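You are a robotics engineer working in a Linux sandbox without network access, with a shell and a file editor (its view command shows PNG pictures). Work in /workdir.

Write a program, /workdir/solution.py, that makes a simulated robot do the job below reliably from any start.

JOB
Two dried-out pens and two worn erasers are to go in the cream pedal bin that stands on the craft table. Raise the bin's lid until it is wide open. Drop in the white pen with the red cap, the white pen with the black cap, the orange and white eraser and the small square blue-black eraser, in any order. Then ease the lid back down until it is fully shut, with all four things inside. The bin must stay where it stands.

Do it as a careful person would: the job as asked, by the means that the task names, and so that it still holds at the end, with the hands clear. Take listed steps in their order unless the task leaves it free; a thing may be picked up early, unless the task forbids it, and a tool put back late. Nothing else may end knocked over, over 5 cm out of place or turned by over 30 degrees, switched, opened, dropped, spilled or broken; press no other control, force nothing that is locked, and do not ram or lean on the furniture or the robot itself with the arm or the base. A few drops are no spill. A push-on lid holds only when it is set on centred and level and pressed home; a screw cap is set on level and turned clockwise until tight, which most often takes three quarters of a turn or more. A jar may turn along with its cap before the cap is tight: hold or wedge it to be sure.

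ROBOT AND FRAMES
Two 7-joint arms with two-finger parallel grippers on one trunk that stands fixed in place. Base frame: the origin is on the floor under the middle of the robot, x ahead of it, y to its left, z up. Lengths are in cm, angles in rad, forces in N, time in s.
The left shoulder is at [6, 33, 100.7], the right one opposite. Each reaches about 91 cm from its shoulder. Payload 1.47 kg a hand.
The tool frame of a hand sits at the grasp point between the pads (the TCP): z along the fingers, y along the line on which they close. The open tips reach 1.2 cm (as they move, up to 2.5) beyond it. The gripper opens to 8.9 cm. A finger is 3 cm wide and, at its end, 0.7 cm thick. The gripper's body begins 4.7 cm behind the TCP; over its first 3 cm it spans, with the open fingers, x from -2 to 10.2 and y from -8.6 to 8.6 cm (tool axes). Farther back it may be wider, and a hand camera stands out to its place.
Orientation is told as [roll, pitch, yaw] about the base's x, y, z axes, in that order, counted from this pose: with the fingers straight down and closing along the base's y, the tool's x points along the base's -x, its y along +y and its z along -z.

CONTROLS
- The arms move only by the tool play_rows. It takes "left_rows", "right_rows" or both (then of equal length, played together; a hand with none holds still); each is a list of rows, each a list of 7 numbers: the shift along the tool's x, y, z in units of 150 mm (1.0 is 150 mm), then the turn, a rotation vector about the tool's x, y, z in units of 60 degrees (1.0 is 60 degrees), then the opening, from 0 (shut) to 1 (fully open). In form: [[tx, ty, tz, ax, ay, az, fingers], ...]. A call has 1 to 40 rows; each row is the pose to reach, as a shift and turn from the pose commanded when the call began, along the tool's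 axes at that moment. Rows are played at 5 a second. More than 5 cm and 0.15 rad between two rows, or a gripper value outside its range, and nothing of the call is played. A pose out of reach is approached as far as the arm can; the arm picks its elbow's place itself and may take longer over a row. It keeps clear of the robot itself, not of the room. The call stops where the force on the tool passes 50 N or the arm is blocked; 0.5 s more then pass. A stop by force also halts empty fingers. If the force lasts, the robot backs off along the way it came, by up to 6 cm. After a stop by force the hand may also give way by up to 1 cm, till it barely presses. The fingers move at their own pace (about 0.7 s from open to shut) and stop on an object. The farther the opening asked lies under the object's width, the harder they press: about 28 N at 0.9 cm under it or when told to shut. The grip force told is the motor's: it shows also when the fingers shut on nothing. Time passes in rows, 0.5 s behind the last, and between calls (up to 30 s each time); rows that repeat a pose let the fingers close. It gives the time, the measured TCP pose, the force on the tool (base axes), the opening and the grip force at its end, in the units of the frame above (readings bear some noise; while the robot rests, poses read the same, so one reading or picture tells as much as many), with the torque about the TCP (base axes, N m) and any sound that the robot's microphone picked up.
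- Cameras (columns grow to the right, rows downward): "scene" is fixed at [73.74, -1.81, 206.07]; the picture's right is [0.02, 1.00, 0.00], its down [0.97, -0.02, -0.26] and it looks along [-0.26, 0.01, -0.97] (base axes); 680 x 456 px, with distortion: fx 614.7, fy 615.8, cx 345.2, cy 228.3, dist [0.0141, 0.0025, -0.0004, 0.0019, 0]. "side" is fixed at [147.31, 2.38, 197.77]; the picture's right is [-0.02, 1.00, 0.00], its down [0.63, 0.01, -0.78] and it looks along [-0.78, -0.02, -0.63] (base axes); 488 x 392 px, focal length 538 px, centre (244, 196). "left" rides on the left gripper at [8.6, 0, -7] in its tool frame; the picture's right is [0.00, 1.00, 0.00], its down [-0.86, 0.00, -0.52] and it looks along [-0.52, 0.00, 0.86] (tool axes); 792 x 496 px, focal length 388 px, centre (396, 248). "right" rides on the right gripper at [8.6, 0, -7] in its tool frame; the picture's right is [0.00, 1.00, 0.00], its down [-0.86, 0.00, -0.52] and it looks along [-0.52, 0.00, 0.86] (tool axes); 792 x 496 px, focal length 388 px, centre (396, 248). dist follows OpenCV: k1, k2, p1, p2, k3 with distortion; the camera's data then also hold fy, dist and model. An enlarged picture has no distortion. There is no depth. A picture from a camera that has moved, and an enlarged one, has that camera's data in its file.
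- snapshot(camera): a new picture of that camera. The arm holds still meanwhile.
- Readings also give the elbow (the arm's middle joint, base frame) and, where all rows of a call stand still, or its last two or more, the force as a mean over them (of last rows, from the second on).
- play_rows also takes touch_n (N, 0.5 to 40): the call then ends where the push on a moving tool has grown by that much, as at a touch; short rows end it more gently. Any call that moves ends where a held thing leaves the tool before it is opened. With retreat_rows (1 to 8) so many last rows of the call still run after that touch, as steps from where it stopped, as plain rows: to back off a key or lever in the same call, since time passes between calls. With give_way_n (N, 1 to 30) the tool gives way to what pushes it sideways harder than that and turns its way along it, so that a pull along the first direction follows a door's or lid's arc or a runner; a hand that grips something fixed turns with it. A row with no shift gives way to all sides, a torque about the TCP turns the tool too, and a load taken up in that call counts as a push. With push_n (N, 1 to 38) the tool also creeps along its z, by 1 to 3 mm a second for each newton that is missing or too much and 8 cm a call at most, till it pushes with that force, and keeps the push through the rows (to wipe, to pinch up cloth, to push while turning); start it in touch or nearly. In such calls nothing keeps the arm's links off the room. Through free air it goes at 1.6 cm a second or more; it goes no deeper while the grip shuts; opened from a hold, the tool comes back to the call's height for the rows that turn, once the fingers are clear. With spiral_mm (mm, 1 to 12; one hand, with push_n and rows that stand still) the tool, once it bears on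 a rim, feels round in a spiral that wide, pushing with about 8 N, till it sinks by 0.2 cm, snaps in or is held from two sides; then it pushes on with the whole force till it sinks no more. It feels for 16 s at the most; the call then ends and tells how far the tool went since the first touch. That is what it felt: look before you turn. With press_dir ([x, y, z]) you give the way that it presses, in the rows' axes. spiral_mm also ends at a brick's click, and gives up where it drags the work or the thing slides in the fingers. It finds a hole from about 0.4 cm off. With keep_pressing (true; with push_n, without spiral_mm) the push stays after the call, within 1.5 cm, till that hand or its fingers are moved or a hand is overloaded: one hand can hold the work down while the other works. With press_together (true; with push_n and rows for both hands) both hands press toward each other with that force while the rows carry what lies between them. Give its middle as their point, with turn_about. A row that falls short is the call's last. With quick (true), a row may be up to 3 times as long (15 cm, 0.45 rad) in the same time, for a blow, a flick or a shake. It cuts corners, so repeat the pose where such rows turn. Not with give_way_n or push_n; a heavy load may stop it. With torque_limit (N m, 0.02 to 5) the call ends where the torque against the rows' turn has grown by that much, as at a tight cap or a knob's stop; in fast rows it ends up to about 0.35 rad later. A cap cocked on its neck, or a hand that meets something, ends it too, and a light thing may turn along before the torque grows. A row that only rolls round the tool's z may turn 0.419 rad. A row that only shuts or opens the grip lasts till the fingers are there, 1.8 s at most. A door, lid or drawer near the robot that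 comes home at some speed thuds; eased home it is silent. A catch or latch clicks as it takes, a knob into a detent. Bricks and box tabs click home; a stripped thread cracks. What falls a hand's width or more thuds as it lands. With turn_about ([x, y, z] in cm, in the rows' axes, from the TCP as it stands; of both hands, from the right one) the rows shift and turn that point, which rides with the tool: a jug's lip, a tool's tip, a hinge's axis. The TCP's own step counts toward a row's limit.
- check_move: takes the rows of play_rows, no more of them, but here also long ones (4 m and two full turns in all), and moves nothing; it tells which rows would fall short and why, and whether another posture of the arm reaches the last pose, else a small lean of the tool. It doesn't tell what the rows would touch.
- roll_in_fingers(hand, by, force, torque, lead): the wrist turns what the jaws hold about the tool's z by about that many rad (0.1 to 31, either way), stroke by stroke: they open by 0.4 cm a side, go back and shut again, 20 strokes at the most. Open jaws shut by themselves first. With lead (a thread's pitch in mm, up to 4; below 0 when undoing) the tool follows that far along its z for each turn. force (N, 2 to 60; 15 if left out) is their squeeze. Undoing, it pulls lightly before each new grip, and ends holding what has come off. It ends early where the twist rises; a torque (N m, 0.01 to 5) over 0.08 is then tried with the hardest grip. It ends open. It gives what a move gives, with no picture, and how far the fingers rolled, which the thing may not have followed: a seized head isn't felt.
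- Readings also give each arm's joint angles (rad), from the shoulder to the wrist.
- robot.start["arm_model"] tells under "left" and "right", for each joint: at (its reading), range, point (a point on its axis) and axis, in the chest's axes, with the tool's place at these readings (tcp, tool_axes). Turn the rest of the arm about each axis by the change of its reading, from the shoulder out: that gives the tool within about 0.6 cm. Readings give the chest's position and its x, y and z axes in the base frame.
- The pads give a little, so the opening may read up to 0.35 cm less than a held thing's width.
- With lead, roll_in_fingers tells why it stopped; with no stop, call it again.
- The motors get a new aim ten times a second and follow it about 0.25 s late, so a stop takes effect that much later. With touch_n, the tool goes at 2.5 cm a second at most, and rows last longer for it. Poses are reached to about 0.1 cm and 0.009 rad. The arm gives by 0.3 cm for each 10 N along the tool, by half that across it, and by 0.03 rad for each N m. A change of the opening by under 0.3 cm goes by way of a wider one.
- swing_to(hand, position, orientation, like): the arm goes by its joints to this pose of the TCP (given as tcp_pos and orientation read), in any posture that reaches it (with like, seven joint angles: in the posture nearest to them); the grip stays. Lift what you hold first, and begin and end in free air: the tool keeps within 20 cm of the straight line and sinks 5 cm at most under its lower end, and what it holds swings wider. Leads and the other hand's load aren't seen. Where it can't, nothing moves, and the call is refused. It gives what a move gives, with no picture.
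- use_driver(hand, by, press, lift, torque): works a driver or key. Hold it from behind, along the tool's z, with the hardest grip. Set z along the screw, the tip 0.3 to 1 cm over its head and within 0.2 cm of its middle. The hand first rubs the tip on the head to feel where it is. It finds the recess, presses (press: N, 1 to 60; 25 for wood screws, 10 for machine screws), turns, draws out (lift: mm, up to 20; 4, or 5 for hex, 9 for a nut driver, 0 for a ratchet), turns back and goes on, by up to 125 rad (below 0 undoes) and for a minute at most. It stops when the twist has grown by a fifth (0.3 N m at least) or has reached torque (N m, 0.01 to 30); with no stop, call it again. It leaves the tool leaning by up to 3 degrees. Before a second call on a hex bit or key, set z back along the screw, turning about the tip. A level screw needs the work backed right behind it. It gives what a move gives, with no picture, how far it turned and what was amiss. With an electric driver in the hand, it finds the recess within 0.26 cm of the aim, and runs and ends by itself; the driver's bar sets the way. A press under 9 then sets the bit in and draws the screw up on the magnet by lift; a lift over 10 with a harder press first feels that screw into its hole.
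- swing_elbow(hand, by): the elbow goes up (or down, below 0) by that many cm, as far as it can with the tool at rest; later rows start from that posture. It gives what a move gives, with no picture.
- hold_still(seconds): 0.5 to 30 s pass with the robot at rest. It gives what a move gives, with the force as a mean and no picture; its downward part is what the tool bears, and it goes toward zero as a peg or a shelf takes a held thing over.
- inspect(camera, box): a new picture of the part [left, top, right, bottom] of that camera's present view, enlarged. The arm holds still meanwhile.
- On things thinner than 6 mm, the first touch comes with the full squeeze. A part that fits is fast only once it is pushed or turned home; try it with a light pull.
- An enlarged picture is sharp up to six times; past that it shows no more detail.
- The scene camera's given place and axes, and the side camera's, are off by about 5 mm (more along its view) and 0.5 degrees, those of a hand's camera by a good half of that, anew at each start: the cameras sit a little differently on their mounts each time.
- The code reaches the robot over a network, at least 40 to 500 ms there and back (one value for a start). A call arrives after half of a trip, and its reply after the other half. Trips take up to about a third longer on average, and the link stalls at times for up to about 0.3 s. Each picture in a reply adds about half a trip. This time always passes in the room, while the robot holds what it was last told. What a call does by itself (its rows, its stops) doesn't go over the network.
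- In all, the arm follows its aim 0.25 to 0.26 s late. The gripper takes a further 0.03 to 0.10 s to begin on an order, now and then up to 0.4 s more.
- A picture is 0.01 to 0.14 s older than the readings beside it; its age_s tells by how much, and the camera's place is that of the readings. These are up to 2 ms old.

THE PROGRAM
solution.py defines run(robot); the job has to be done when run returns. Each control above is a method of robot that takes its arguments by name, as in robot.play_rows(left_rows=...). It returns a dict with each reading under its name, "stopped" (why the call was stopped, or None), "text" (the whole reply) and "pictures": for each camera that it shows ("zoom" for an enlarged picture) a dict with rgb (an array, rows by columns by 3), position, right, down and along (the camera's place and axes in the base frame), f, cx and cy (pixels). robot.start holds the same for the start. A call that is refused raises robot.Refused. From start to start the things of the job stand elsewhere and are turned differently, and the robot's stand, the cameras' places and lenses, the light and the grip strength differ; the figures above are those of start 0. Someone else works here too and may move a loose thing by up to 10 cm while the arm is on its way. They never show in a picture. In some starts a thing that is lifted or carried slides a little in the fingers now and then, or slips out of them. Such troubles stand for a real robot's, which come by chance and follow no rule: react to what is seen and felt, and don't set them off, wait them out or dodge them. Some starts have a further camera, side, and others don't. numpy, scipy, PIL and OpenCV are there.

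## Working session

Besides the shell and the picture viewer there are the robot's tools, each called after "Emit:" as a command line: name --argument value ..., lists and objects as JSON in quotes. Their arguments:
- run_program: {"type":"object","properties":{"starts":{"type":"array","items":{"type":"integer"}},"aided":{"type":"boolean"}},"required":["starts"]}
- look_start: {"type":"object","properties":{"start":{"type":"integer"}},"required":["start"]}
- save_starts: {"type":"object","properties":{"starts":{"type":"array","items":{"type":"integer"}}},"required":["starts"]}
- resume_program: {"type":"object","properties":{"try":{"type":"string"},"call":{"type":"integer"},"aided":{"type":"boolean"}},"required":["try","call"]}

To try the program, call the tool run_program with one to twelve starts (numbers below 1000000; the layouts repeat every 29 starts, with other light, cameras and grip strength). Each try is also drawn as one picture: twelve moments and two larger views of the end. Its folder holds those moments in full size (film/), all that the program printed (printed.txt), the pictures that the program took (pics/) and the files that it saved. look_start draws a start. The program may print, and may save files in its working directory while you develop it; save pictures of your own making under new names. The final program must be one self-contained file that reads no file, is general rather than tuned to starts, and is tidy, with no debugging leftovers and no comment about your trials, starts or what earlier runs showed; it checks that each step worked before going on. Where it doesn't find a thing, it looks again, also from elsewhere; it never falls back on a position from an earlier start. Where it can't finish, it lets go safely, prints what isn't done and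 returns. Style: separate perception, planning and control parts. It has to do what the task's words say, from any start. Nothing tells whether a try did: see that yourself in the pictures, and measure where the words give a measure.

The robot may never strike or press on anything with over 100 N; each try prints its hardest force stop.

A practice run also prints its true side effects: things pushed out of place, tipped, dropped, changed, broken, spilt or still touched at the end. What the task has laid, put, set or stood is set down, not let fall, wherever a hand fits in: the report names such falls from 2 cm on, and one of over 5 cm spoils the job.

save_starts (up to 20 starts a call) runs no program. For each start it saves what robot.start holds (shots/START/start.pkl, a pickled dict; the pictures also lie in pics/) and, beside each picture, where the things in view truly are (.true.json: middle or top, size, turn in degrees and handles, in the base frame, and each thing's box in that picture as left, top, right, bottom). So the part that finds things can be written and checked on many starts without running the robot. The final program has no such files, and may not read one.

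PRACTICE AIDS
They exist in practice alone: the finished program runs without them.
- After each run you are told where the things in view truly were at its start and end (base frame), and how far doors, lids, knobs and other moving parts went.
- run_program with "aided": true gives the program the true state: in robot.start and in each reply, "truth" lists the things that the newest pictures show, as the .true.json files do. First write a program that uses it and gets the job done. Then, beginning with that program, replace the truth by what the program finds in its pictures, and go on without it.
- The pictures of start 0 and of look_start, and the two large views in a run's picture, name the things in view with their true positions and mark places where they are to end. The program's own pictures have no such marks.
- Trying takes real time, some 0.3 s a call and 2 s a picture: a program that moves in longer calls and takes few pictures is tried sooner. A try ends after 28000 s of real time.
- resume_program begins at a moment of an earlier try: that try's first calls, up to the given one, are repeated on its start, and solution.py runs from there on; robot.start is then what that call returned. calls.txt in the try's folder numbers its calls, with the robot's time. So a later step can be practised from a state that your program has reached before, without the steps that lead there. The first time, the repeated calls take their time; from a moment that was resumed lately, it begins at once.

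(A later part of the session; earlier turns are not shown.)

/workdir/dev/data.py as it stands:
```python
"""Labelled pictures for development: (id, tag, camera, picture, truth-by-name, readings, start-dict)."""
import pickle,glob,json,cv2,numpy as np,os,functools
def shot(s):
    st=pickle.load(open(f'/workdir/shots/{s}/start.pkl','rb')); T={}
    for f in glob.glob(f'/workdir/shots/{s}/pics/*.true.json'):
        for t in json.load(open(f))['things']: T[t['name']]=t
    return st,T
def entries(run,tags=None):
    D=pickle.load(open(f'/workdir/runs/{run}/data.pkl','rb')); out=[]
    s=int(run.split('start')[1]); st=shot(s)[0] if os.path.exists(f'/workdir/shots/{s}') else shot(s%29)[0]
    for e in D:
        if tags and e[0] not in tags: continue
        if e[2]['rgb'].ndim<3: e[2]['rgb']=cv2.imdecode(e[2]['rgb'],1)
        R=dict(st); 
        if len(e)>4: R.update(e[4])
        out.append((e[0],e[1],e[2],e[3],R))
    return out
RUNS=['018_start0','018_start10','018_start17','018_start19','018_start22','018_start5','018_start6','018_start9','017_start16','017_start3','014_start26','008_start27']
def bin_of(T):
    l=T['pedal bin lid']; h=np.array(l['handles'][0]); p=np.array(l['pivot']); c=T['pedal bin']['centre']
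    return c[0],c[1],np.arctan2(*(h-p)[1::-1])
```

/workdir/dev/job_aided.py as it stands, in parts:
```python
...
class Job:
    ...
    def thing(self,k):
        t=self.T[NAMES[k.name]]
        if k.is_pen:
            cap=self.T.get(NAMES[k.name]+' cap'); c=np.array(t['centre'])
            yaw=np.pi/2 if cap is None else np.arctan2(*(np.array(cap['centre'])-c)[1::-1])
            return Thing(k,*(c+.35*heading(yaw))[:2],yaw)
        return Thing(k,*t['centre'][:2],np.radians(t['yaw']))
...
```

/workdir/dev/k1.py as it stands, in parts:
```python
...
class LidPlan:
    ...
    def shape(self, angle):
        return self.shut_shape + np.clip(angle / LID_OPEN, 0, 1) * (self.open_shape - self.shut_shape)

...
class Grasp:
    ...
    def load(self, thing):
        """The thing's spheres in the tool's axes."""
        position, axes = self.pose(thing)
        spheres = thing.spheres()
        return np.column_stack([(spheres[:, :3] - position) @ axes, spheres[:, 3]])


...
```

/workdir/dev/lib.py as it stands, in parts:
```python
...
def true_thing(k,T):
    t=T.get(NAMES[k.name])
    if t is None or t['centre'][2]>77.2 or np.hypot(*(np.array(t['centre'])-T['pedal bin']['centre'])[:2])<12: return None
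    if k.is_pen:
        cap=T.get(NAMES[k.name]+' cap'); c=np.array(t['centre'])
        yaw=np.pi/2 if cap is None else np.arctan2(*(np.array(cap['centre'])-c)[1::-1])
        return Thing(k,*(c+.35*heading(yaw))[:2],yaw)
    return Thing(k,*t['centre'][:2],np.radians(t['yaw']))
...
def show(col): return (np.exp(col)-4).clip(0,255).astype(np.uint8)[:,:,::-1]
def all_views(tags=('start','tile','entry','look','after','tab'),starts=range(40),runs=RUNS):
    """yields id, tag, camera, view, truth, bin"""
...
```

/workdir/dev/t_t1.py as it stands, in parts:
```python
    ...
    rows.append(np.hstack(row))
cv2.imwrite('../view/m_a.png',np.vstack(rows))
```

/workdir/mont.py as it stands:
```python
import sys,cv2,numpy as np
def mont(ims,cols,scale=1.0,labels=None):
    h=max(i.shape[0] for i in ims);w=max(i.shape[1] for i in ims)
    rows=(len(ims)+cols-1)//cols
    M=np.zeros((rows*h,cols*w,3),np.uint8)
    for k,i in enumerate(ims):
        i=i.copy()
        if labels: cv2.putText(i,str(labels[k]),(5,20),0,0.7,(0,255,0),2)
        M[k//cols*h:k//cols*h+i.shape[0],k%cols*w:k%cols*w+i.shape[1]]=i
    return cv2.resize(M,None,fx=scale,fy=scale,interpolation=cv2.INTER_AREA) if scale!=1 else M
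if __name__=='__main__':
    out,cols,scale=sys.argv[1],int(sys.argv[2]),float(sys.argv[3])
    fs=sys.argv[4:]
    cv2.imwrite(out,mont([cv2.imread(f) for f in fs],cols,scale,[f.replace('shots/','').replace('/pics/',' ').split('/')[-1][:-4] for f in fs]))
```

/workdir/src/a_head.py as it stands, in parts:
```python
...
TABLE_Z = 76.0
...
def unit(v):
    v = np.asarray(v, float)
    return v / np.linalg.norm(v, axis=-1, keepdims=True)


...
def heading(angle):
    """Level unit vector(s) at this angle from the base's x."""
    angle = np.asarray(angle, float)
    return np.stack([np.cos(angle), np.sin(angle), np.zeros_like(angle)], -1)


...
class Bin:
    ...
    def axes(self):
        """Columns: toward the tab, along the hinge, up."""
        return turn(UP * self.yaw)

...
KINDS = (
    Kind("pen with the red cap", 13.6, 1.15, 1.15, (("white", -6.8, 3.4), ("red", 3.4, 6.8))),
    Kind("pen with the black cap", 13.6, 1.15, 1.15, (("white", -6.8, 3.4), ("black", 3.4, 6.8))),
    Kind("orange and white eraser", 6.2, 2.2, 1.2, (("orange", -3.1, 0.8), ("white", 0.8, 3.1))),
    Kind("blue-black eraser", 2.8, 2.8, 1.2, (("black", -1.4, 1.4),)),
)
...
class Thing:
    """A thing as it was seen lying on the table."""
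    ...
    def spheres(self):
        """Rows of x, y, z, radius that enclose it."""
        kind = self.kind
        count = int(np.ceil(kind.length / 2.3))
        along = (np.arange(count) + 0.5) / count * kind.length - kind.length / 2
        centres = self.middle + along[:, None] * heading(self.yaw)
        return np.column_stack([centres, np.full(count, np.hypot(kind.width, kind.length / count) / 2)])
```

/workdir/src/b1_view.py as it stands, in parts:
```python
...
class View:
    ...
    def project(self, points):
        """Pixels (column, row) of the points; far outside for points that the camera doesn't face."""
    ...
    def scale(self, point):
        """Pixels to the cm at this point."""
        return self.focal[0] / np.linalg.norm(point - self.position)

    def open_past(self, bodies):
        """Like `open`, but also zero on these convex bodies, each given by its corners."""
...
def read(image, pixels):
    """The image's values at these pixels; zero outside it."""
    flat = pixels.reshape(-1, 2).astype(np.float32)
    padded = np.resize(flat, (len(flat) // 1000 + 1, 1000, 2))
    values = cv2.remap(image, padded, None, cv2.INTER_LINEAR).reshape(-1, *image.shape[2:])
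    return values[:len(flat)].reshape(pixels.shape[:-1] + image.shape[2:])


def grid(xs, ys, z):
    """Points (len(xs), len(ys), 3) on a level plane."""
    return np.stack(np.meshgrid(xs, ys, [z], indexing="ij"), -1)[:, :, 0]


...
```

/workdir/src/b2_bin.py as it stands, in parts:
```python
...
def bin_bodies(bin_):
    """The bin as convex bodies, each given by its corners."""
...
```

```bash
cd /workdir && cat > src/b3_things.py <<'EOF'


# ---- The things on the table -----------------------------------------------------------
# A picture is laid flat on the table and each colour is told against the table's own colour
# nearby, which takes out light and colour cast. A thing is a pattern of coloured stretches.

COLOUR_AXES = np.array([[1 / 3, 1 / 3, 1 / 3], [2.0, -2.0, 0.0], [0.0, -2.5, 2.5]]).T   # light, red, blue
TINTS = {"white": (0.5, -0.2, 0.65), "black": (-0.8, -0.15, 0.75), "red": (-0.3, 1.8, 0.8), "orange": (0.0, 0.9, -0.7)}
TABLE_AREA = (np.array([20.0, -75.0]), np.array([100.0, 75.0]))
CELL = 0.2


def ramp(values, zero, one):
    return np.clip((values - zero) / (one - zero), 0, 1)


def usual_colour(colour, seen):
    """The median colour round each cell, over about a hand's length."""
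    shrunk, share = (cv2.resize(image, None, fx=0.25, fy=0.25, interpolation=cv2.INTER_AREA)
                     for image in (colour * seen[..., None], seen))
    shrunk = np.where(share[..., None] > 0.99, shrunk, np.nan)
    windows = np.lib.stride_tricks.sliding_window_view(
        np.pad(shrunk, ((7, 7), (7, 7), (0, 0)), constant_values=np.nan), (15, 15), (0, 1))
    ordered = np.sort(windows.reshape(*shrunk.shape, -1))
    middle = np.isfinite(ordered).sum(-1, keepdims=True) // 2
    median = np.nan_to_num(np.take_along_axis(ordered, middle, -1)[..., 0])
    return cv2.resize(median, colour.shape[1::-1])


def pattern_of(kind):
    """Groups of points in a thing's axes: (colour, whether inside the thing, points)."""
    groups, beside = [], kind.width / 2 + np.array([0.75, 1.15])
    for colour, begin, end in kind.parts:
        along = np.linspace(begin + 0.3, end - 0.3, 8)
        across = np.linspace(-1, 1, 3) * (kind.width / 2 - 0.3)
        groups += [(colour, True, grid(along, across, 0.0)), (colour, False, grid(along, beside, 0.0)),
                   (colour, False, grid(along, -beside, 0.0))]
    for (colour, *_), side in ((kind.parts[0], -1), (kind.parts[-1], 1)):
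        groups.append((colour, False, grid(side * (kind.length / 2 + np.array([0.75, 1.15])), across, 0.0)))
    return [(colour, inside, points.reshape(-1, 3)[:, :2]) for colour, inside, points in groups]


class TableMap:
    """A part of the table as one view shows it, from straight above."""

    def __init__(self, view, bin_, area=TABLE_AREA):
        self.view, self.corner = view, area[0]
        self.points = grid(*(np.arange(low, high, CELL) for low, high in zip(*area)), TABLE_Z + 0.6)
        pixels = view.project(self.points)
        self.seen = (read(view.open_past(bin_bodies(bin_)), pixels) > 0.99).astype(np.float32)
        colour = (read(cv2.GaussianBlur(view.colour, (0, 0), 0.6), pixels) @ COLOUR_AXES).astype(np.float32)
        change = colour - usual_colour(colour, self.seen)
        size = np.linalg.norm(change, axis=-1) + 1e-6
        self.bare = ramp(np.linalg.norm(change * [0.4, 1, 1], axis=-1), 0.5, 0.25).astype(np.float32)
        self.tints = {}
        for name, tint in TINTS.items():
            along = change @ unit(tint)
            tinted = ramp(along / np.linalg.norm(tint), 0.2, 0.6) * ramp(along / size, 0.55, 0.8)
            self.tints[name] = tinted.astype(np.float32)

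    def _cells(self, places):
        return ((places - self.corner) / CELL)[..., ::-1]

    def scores(self, kind, poses):
        """For each pose (x, y, yaw): how much it looks as if the thing lay so, from 0 to 1."""
        cosine, sine = np.cos(poses[:, 2:]), np.sin(poses[:, 2:])
        filled, clear = [], []
        for colour, inside, (along, across) in ((*group[:2], group[2].T) for group in pattern_of(kind)):
            cells = self._cells(np.stack([poses[:, :1] + cosine * along - sine * across,
                                          poses[:, 1:2] + sine * along + cosine * across], -1))
            seen, tinted = read(self.seen, cells), read(self.tints[colour], cells)
            if inside:
                filled.append((seen * tinted + (1 - seen) * 0.45).mean(1) * ramp(seen.mean(1), 0.1, 0.4))
            else:
                apart = (1 - tinted) * (0.55 + 0.45 * read(self.bare, cells))
                clear.append((seen * apart + (1 - seen) * 0.75).mean(1))
        return (np.prod(filled, 0) ** (2 / len(filled))) * np.sqrt(np.min(clear, 0)) * np.mean(clear, 0) ** 2

    def find(self, kind):
        """Where the thing may lie, the likeliest place first."""
        colour, begin, end = next(part for part in kind.parts if part[0] != "white")
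        blob = cv2.blur(self.tints[colour] * self.seen, (5, 5))
        seeds = (blob > 0.45) & (cv2.blur(self.bare, (31, 31)) > 0.3) & (cv2.blur(self.tints[colour], (25, 25)) < 0.7)
        places = self.points[::2, ::2][seeds[::2, ::2]][:, :2]
        yaws = np.radians(np.arange(0, 360 if len(kind.parts) > 1 else 90, 5 if kind.is_pen else 15))
        middles = places[:, None] - (begin + end) / 2 * heading(yaws)[:, :2]
        poses = np.column_stack([middles.reshape(-1, 2), np.tile(yaws, len(places))])
        if kind.is_pen:
            poses = poses[read(self.tints["white"], self._cells(poses[:, :2])) > 0.2]
        scores, found = self.scores(kind, poses), []
        while len(found) < 3 and len(poses) and scores.max() > 0.08:
            found.append(self._settle(kind, poses[scores.argmax()]))
            scores[np.linalg.norm(poses[:, :2] - poses[scores.argmax(), :2], axis=1) < 3.0] = 0
        return sorted(found, key=lambda thing: -thing.score)

    def _settle(self, kind, pose):
        """The middle of the best poses near this one."""
        steps = np.array(list(product(range(-3, 4), repeat=3))) * [0.2, 0.2, 0.45 / kind.length]
        for _ in range(3):
            scores = self.scores(kind, pose + steps)
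            weights = np.maximum(scores - 0.8 * scores.max(), 1e-9)
            pose = pose + weights @ steps / weights.sum()
        return Thing(kind, *pose, scores.max())
EOF
cd dev && cat > t_t3.py <<'EOF'
from lib import *
import time,pickle
part=int(sys.argv[1]); out=[]; t0=time.time(); n=0
for id,tag,c,v,T,b in all_views(starts=range(part,40,2),runs=RUNS[part::2]):
    if tag in('entry','look'):
        sight=v.axes[:,2]; o=(v.position+sight*(TABLE_Z-v.position[2])/sight[2])[:2]; area=(np.maximum(o-30,TABLE_AREA[0]),o+30)
    else: area=TABLE_AREA
    M=TableMap(v,b,area); n+=1
    for k in KINDS:
        t=true_thing(k,T); F=M.find(k); vis=0
        if t: vis=read(M.seen,M._cells(t.spheres()[:,:2])).mean()
        hit=[f for f in F if t and np.linalg.norm(f.middle-t.middle)<3]; fal=[f for f in F if f not in hit]
        out.append(dict(id=id,tag=tag,c=c,k=KINDS.index(k),vis=vis,t=t and (t.x,t.y,t.yaw),hit=hit and (hit[0].x,hit[0].y,hit[0].yaw,hit[0].score),fal=fal and (fal[0].x,fal[0].y,fal[0].yaw,fal[0].score),n=n,scale=t and v.scale(t.middle)))
pickle.dump(out,open(f'/tmp/t3_{part}.pkl','wb')); print(n,(time.time()-t0)/n)
EOF
cat > t_t3s.py <<'EOF'
import pickle,numpy as np,collections
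O=sum((pickle.load(open(f'/tmp/t3_{p}.pkl','rb')) for p in(0,1)),[])
wrap=lambda a,p:(a+p/2)%p-p/2
grp=lambda o:'near' if o['tag'] in('entry','look') else 'hand' if o['c'] in('left','right') else o['c']
for k in range(4):
  for g in('near','hand','scene','zoom','side'):
    S=[o for o in O if o['k']==k and grp(o)==g]; V=[o for o in S if o['vis']>.95]; H=[o for o in V if o['hit']]
    sc=[o['hit'][3] if o['hit'] else 0 for o in V]; fa=[o['fal'][3] if o['fal'] else 0 for o in S]
    e=[np.hypot(o['hit'][0]-o['t'][0],o['hit'][1]-o['t'][1]) for o in H]; a=[abs(np.degrees(wrap(o['hit'][2]-o['t'][2],np.pi/2 if k==3 else 2*np.pi))) for o in H]
    P=lambda x,q,f='%.2f':' '.join(f%z for z in np.percentile(x,q))
    print(k,g.ljust(5),'%3d'%len(V),'true',P(sc,[0,3,10,50]),'| false',P(fa,[50,90,97,100]),'| err',P(e,[50,90,100]),'| yaw',P(a,[50,90,100],'%.0f'))
EOF
export OMP_NUM_THREADS=1; (python3 t_t3.py 0 & python3 t_t3.py 1; wait); python3 t_t3s.py
```

```text
171 0.24463329956545468
179 0.23727470536471745
0 near   25 true 0.84 0.84 0.90 1.00 | false 0.00 0.00 0.10 0.19 | err 0.17 0.31 0.41 | yaw 0 1 1
0 hand   53 true 0.65 0.87 0.94 1.00 | false 0.00 0.17 0.19 0.21 | err 0.25 0.50 0.96 | yaw 0 1 1
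0 scene  48 true 0.62 0.71 0.90 0.98 | false 0.13 0.20 0.25 0.25 | err 1.13 1.55 1.89 | yaw 1 1 1
0 zoom   13 true 0.89 0.89 0.92 0.99 | false 0.00 0.16 0.19 0.20 | err 1.19 1.34 1.56 | yaw 0 1 2
0 side   32 true 0.00 0.32 0.51 0.93 | false 0.00 0.14 0.24 0.25 | err 0.52 1.00 1.26 | yaw 2 2 2
1 near   21 true 0.55 0.67 0.79 0.99 | false 0.17 0.27 0.28 0.34 | err 0.23 0.37 0.48 | yaw 0 1 2
1 hand   50 true 0.54 0.64 0.90 1.00 | false 0.26 0.32 0.34 0.42 | err 0.24 0.46 0.62 | yaw 1 1 4
1 scene  46 true 0.00 0.33 0.85 0.97 | false 0.23 0.29 0.33 0.36 | err 0.80 1.47 1.88 | yaw 1 2 4
1 zoom   12 true 0.00 0.08 0.31 0.94 | false 0.21 0.28 0.30 0.34 | err 1.04 1.21 1.89 | yaw 1 3 4
1 side   29 true 0.31 0.49 0.63 0.86 | false 0.24 0.31 0.32 0.34 | err 0.48 0.92 1.08 | yaw 2 3 4
2 near   35 true 0.00 0.19 0.62 1.00 | false 0.00 0.10 0.16 0.22 | err 0.22 0.54 0.76 | yaw 1 3 31
2 hand   61 true 0.29 0.49 0.58 0.96 | false 0.13 0.20 0.24 0.28 | err 0.31 0.59 1.04 | yaw 2 7 14
2 scene  43 true 0.00 0.00 0.30 0.82 | false 0.13 0.18 0.20 0.20 | err 1.02 1.46 1.68 | yaw 3 5 9
2 zoom   10 true 0.00 0.08 0.25 0.78 | false 0.00 0.13 0.16 0.20 | err 1.13 1.24 1.47 | yaw 2 5 5
2 side   36 true 0.00 0.01 0.32 0.83 | false 0.12 0.18 0.23 0.27 | err 0.58 1.03 1.41 | yaw 4 9 22
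3 near   38 true 0.00 0.00 0.24 0.94 | false 0.33 0.45 0.57 0.62 | err 0.17 0.32 0.40 | yaw 2 5 10
3 hand   63 true 0.00 0.00 0.00 0.95 | false 0.40 0.51 0.56 0.59 | err 0.29 0.49 0.85 | yaw 2 5 17
3 scene  48 true 0.00 0.00 0.00 0.94 | false 0.40 0.47 0.72 0.73 | err 1.03 1.58 1.84 | yaw 1 5 13
3 zoom    9 true 0.00 0.00 0.00 0.99 | false 0.34 0.40 0.49 0.72 | err 1.15 1.53 1.83 | yaw 1 2 2
3 side   41 true 0.00 0.56 0.78 0.97 | false 0.37 0.46 0.47 0.49 | err 0.52 1.01 1.41 | yaw 2 7 21
```

```bash
cd /workdir/dev && cat > t_t4.py <<'EOF'
from lib import *
O=[dict(o,p=p) for p in(0,1) for o in pickle.load(open(f'/tmp/t3_{p}.pkl','rb'))]
thr=float(sys.argv[1]); fthr=float(sys.argv[2])
sel=[(o,o['t'],o['hit'][3] if o['hit'] else 0,'T') for o in O if o['vis']>.95 and o['c']!='side' and (not o['hit'] or o['hit'][3]<thr)]
sel+=[(o,o['fal'],o['fal'][3],'F') for o in O if o['fal'] and o['fal'][3]>fthr]
ims=[]
for p in(0,1):
  for n,(id,tag,c,v,T,b) in enumerate(all_views(starts=range(p,40,2),runs=RUNS[p::2]),1):
    for o,t,sc,w in sel:
        if o['p']==p and o['n']==n:
            G=grid(np.arange(-8,8,.09),np.arange(-8,8,.09),0)+[t[0],t[1],TABLE_Z+.6]; px=v.project(G)
            col=read(v.colour,px); im=show(col+(4.9-np.median(col[col>0]))).copy(); im[read(v.open_past(bin_bodies(b)),px)<.99,1]=160
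            cv2.putText(im,f"{w}{o['k']} {id[-7:].replace('start','')} {tag[:3]} {c[:2]} {sc:.2f}",(2,12),0,.42,(255,255,255) if w=='T' else (0,255,255),1); ims.append((w,o['k'],im))
ims=[i[2] for i in sorted(ims,key=lambda i:i[:2])]; print(len(ims)); cv2.imwrite('../view/m_a.png',mont(ims[:88],11))
EOF
python3 t_t4.py 0.55 0.5
```

```text
88
```

View /workdir/view/m_a.png

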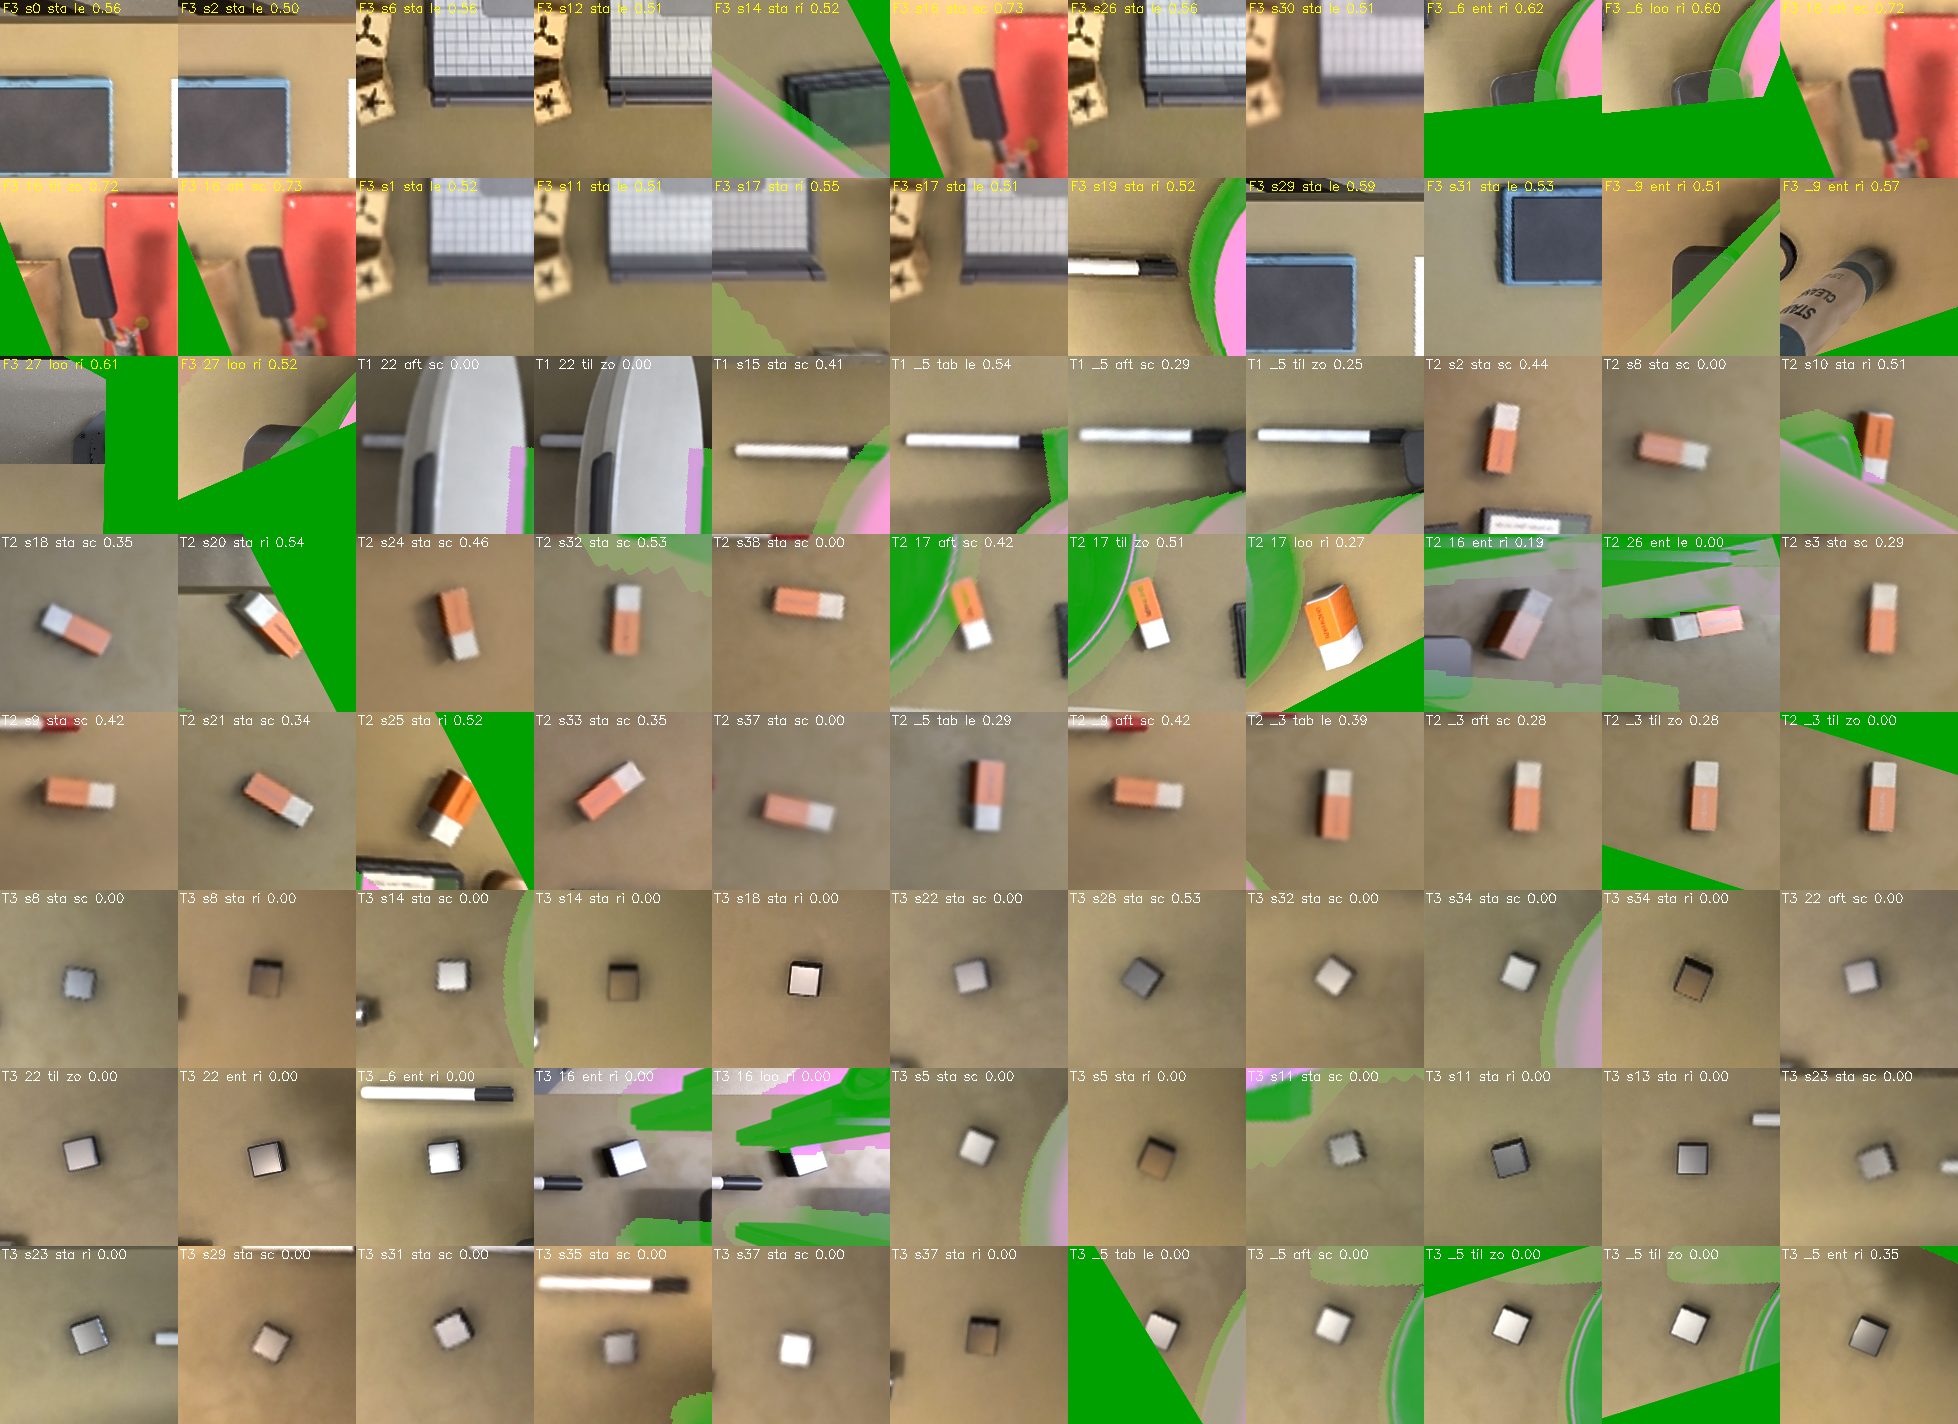

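```bash
cd /workdir && python3 - <<'EOF'
s=open('dev/data.py').read()
s=s.replace("return c[0],c[1],np.arctan2(*(h-p)[1::-1])","return c[0],c[1],np.arctan2(*((h if l['now']<5 else np.array(c))-p)[1::-1])")
open('dev/data.py','w').write(s)
EOF
cat > src/b3_things.py <<'EOF'


# ---- The things on the table -----------------------------------------------------------
# A picture is laid flat on the table and each colour is told against the table's own colour
# nearby, which takes out light and colour cast. A thing shows by its coloured stretches, its
# outline and the bare table round it. The erasers are glossy, so their tops may glint.

COLOUR_AXES = np.array([[1 / 3, 1 / 3, 1 / 3], [2.0, -2.0, 0.0], [0.0, -2.5, 2.5]]).T   # light, red, blue
TINTS = {"white": [(0.5, -0.2, 0.65)],
         "black": [(-0.8, -0.15, 0.75)],
         "red": [(-0.3, 1.8, 0.8)],
         "orange": [(0.0, 0.9, -0.7), (0.2, 0.55, 0.05)]}
TABLE_AREA = (np.array([20.0, -75.0]), np.array([100.0, 75.0]))
CELL = 0.2


def ramp(values, zero, one):
    return np.clip((values - zero) / (one - zero), 0, 1).astype(np.float32)


def usual_colour(colour, seen):
    """The median colour round each cell, over about a hand's length."""
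    shrunk, share = (cv2.resize(image, None, fx=0.25, fy=0.25, interpolation=cv2.INTER_AREA)
                     for image in (colour, seen))
    shrunk = np.where(share[..., None] > 0.99, shrunk, np.nan)
    windows = np.lib.stride_tricks.sliding_window_view(
        np.pad(shrunk, ((7, 7), (7, 7), (0, 0)), constant_values=np.nan), (15, 15), (0, 1))
    ordered = np.sort(windows.reshape(*shrunk.shape, -1))
    middle = np.isfinite(ordered).sum(-1, keepdims=True) // 2
    median = np.nan_to_num(np.take_along_axis(ordered, middle, -1)[..., 0])
    return cv2.resize(median, colour.shape[1::-1])


def tint_map(change, tint):
    """How much each cell's colour differs from the table's in this way, from 0 to 1."""
    along = change @ unit(tint)
    return ramp(along / np.linalg.norm(tint), 0.2, 0.6) * ramp(along / (np.linalg.norm(change, axis=-1) + 1e-6), 0.55, 0.8)


def edge_map(colour):
    """Each cell's edge as a vector: up to one long, and at twice the angle of the edge's normal."""
    smooth = cv2.GaussianBlur(colour, (0, 0), 0.6) * np.float32([1.0, 0.6, 0.6])
    by_x, by_y = (cv2.Sobel(smooth, -1, 1 - row, row, scale=0.3) for row in (1, 0))
    size = np.sqrt((by_x ** 2 + by_y ** 2).sum(-1)) + 1e-6
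    doubled = np.dstack([(by_x ** 2 - by_y ** 2).sum(-1), (2 * by_x * by_y).sum(-1)])
    return doubled * (ramp(size, 0.06, 0.25) / size ** 2)[..., None]


class TableMap:
    """A part of the table as one view shows it, from straight above."""

    def __init__(self, view, bin_, area=TABLE_AREA):
        self.view, self.corner = view, area[0]
        points = grid(*(np.arange(low, high, CELL) for low, high in zip(*area)), TABLE_Z + 0.6)
        pixels, self.places = view.project(points), points[..., :2]
        self.seen = (read(view.open_past(bin_bodies(bin_)), pixels) > 0.99).astype(np.float32)
        colour = (read(cv2.GaussianBlur(view.colour, (0, 0), 0.6), pixels) @ COLOUR_AXES).astype(np.float32)
        change = colour - usual_colour(colour, self.seen)
        self.bare = ramp(np.linalg.norm(change * [0.4, 1, 1], axis=-1), 0.5, 0.25)
        self.tints = {name: np.max([tint_map(change, tint) for tint in tints], 0) for name, tints in TINTS.items()}
        self.edges = edge_map(colour) * cv2.erode(self.seen, np.ones((3, 3)))[..., None]

    def cells(self, poses, along, across):
        """Where the grid of points `along` by `across` a thing lies, for each pose (x, y, yaw)."""
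        along, across = (np.ravel(part) for part in np.meshgrid(along, across, indexing="ij"))
        x, y, yaw = poses.T[..., None]
        return np.stack([y - self.corner[1] + np.sin(yaw) * along + np.cos(yaw) * across,
                         x - self.corner[0] + np.cos(yaw) * along - np.sin(yaw) * across], -1) / CELL

    def _mean(self, image, cells, unseen):
        seen = read(self.seen, cells)
        return (seen * read(image, cells) + (1 - seen) * unseen).mean(1)

    def _colour_score(self, kind, poses):
        across, scores = np.linspace(-1, 1, 3) * (kind.width / 2 - 0.3), []
        for colour, begin, end in kind.parts:
            cells = self.cells(poses, np.linspace(begin + 0.3, end - 0.3, 8), across)
            scores.append(self._mean(self.tints[colour], cells, 0.45) * ramp(read(self.seen, cells).mean(1), 0.1, 0.4))
        return np.prod(scores, 0) ** (2 / len(scores))

    def _surround_score(self, kind, poses):
        """One for bare table all round; less beside other things, least where a colour runs on."""
        gap, strips = np.array([0.85, 1.25]), []
        for side in (-1, 1):
            strips += [(colour, np.linspace(begin + 0.3, end - 0.3, 6), side * (kind.width / 2 + gap))
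                       for colour, begin, end in kind.parts]
            strips.append((kind.parts[min(0, -side)][0], side * (kind.length / 2 + gap),
                           np.linspace(-1, 1, 3) * (kind.width / 2 - 0.3)))
        apart = {colour: (1 - self.tints[colour]) * (0.55 + 0.45 * self.bare) for colour, *_ in kind.parts}
        scores = [self._mean(apart[colour], self.cells(poses, *strip), 0.75) for colour, *strip in strips]
        return np.sqrt(np.min(scores, 0)) * np.mean(scores, 0) ** 2

    def _outline_score(self, kind, poses):
        """For a square thing: whether all four of its sides show as edges, round a plain top."""
        scores, half = [], kind.width / 2
        for quarter in range(4):
            turned = poses + [0, 0, quarter * np.pi / 2]
            cells = self.cells(turned, half + np.linspace(-0.3, 0.7, 6), np.linspace(-0.7, 0.7, 4) * half)
            normal = heading(2 * turned[:, 2])[:, None, :2]
            fit = (read(self.edges, cells) * normal).sum(-1) + 0.5 * (1 - read(self.seen, cells))
            scores.append((fit.reshape(len(poses), 6, 4).mean(2) * [0.9, 1, 1, 1, 0.9, 0.7]).max(1).clip(0, 1))
        top = self.cells(poses, *[np.linspace(-0.45, 0.45, 4) * half] * 2)
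        plain = ramp(np.linalg.norm(read(self.edges, top), axis=-1).mean(1), 0.9, 0.3)
        return np.sqrt(np.min(scores, 0)) * np.mean(scores, 0) * plain * read(self.seen, top).mean(1)

    def scores(self, kind, poses):
        """For each pose (x, y, yaw): how much it looks as if the thing lay so, from 0 to 1."""
        score = self._colour_score(kind, poses)
        if len(kind.parts) == 1:
            score = (0.75 + 0.25 * score) * self._outline_score(kind, poses)
        return score * self._surround_score(kind, poses)

    def _first_guesses(self, kind):
        """Poses in which the thing's most telling part lies on a small patch like it."""
        colour, begin, end = next(part for part in kind.parts if part[0] != "white")
        if len(kind.parts) == 1:
            likely = cv2.blur(np.linalg.norm(self.edges, axis=-1), (21, 21)) > 0.22
            likely &= cv2.blur(self.bare, (31, 31)) > 0.45
        else:
            likely = cv2.blur(self.tints[colour] * self.seen, (5, 5)) > 0.45
            likely &= (cv2.blur(self.bare, (31, 31)) > 0.3) & (cv2.blur(self.tints[colour], (25, 25)) < 0.7)
        places = self.places[::2, ::2][likely[::2, ::2]]
        yaws = np.radians(np.arange(0, 360 if len(kind.parts) > 1 else 90, 5 if kind.is_pen else 15))
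        middles = places[:, None] - (begin + end) / 2 * heading(yaws)[:, :2]
        poses = np.column_stack([middles.reshape(-1, 2), np.tile(yaws, len(places))])
        return poses[read(self.tints["white"], self.cells(poses, 0, 0))[:, 0] > 0.2] if kind.is_pen else poses

    def _settle(self, kind, pose):
        """The middle of the best poses near this one."""
        steps = np.array(list(product(range(-3, 4), repeat=3))) * [0.2, 0.2, 0.45 / kind.length]
        for _ in range(3):
            scores = self.scores(kind, pose + steps)
            weights = np.maximum(scores - 0.8 * scores.max(), 1e-9)
            pose = pose + weights @ steps / weights.sum()
        return Thing(kind, *pose, scores.max())

    def find(self, kind):
        """Where the thing may lie, the likeliest place first."""
        poses, found = self._first_guesses(kind), []
        scores = self.scores(kind, poses) if len(poses) else np.zeros(1)
        while len(found) < 3 and scores.max() > 0.08:
            best = poses[scores.argmax()]
            found.append(self._settle(kind, best))
            scores[np.linalg.norm(poses[:, :2] - best[:2], axis=1) < 3.0] = 0
        return sorted(found, key=lambda thing: -thing.score)
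EOF
cd dev; sed -i 's/vis=read(M.seen,M._cells(t.spheres()\[:,:2\])).mean()/vis=read(M.seen,M.cells(np.array([[t.x,t.y,t.yaw]]),np.linspace(-.5,.5,7)*k.length,np.array([-.5,.5])*k.width)).mean()/' t_t3.py; export OMP_NUM_THREADS=1; (python3 t_t3.py 0 & python3 t_t3.py 1; wait); python3 t_t3s.py; python3 t_t4.py 0.55 0.42
```

```text
171 0.5786950616111532
179 0.5798057404310344
0 near   25 true 0.88 0.88 0.90 1.00 | false 0.00 0.00 0.11 0.19 | err 0.17 0.31 0.42 | yaw 0 1 1
0 hand   53 true 0.66 0.87 0.95 1.00 | false 0.00 0.18 0.20 0.23 | err 0.25 0.50 0.96 | yaw 0 1 1
0 scene  46 true 0.77 0.88 0.93 0.98 | false 0.14 0.22 0.25 0.25 | err 1.13 1.55 1.89 | yaw 1 1 1
0 zoom   14 true 0.86 0.88 0.93 1.00 | false 0.00 0.17 0.20 0.21 | err 1.19 1.34 1.56 | yaw 0 1 2
0 side   30 true 0.00 0.30 0.62 0.95 | false 0.00 0.14 0.24 0.26 | err 0.52 1.00 1.28 | yaw 1 2 2
1 near   21 true 0.75 0.77 0.79 0.99 | false 0.17 0.27 0.30 0.38 | err 0.23 0.48 0.59 | yaw 0 1 1
1 hand   46 true 0.79 0.93 1.00 1.00 | false 0.27 0.35 0.38 0.41 | err 0.25 0.46 0.62 | yaw 1 1 2
1 scene  42 true 0.79 0.85 0.91 0.99 | false 0.25 0.30 0.34 0.45 | err 0.79 1.33 1.88 | yaw 1 2 2
1 zoom   10 true 0.91 0.91 0.91 0.98 | false 0.21 0.29 0.31 0.35 | err 1.04 1.29 1.89 | yaw 0 2 2
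1 side   25 true 0.33 0.55 0.72 0.91 | false 0.26 0.33 0.36 0.51 | err 0.51 0.95 1.09 | yaw 2 3 4
2 near   31 true 0.18 0.38 0.84 1.00 | false 0.00 0.23 0.24 0.25 | err 0.24 0.56 0.70 | yaw 1 2 17
2 hand   56 true 0.67 0.72 0.86 1.00 | false 0.21 0.25 0.27 0.30 | err 0.28 0.55 0.94 | yaw 1 5 10
2 scene  44 true 0.74 0.78 0.92 0.99 | false 0.21 0.25 0.28 0.32 | err 1.07 1.49 1.94 | yaw 2 3 5
2 zoom   10 true 0.76 0.76 0.77 0.96 | false 0.13 0.21 0.24 0.27 | err 1.11 1.28 1.47 | yaw 2 3 3
2 side   32 true 0.33 0.60 0.72 0.97 | false 0.24 0.31 0.34 0.34 | err 0.54 0.99 1.46 | yaw 3 7 9
3 near   36 true 0.37 0.46 0.58 0.82 | false 0.14 0.32 0.33 0.35 | err 0.17 0.32 0.41 | yaw 1 2 3
3 hand   58 true 0.27 0.35 0.49 0.80 | false 0.23 0.32 0.35 0.39 | err 0.26 0.45 0.82 | yaw 1 2 4
3 scene  50 true 0.33 0.40 0.50 0.78 | false 0.31 0.34 0.41 0.41 | err 0.88 1.39 1.82 | yaw 1 2 2
3 zoom   13 true 0.59 0.59 0.60 0.86 | false 0.19 0.27 0.29 0.41 | err 1.07 1.24 1.79 | yaw 1 2 2
3 side   39 true 0.35 0.37 0.45 0.79 | false 0.27 0.31 0.36 0.40 | err 0.52 0.92 1.43 | yaw 1 2 3
26
```

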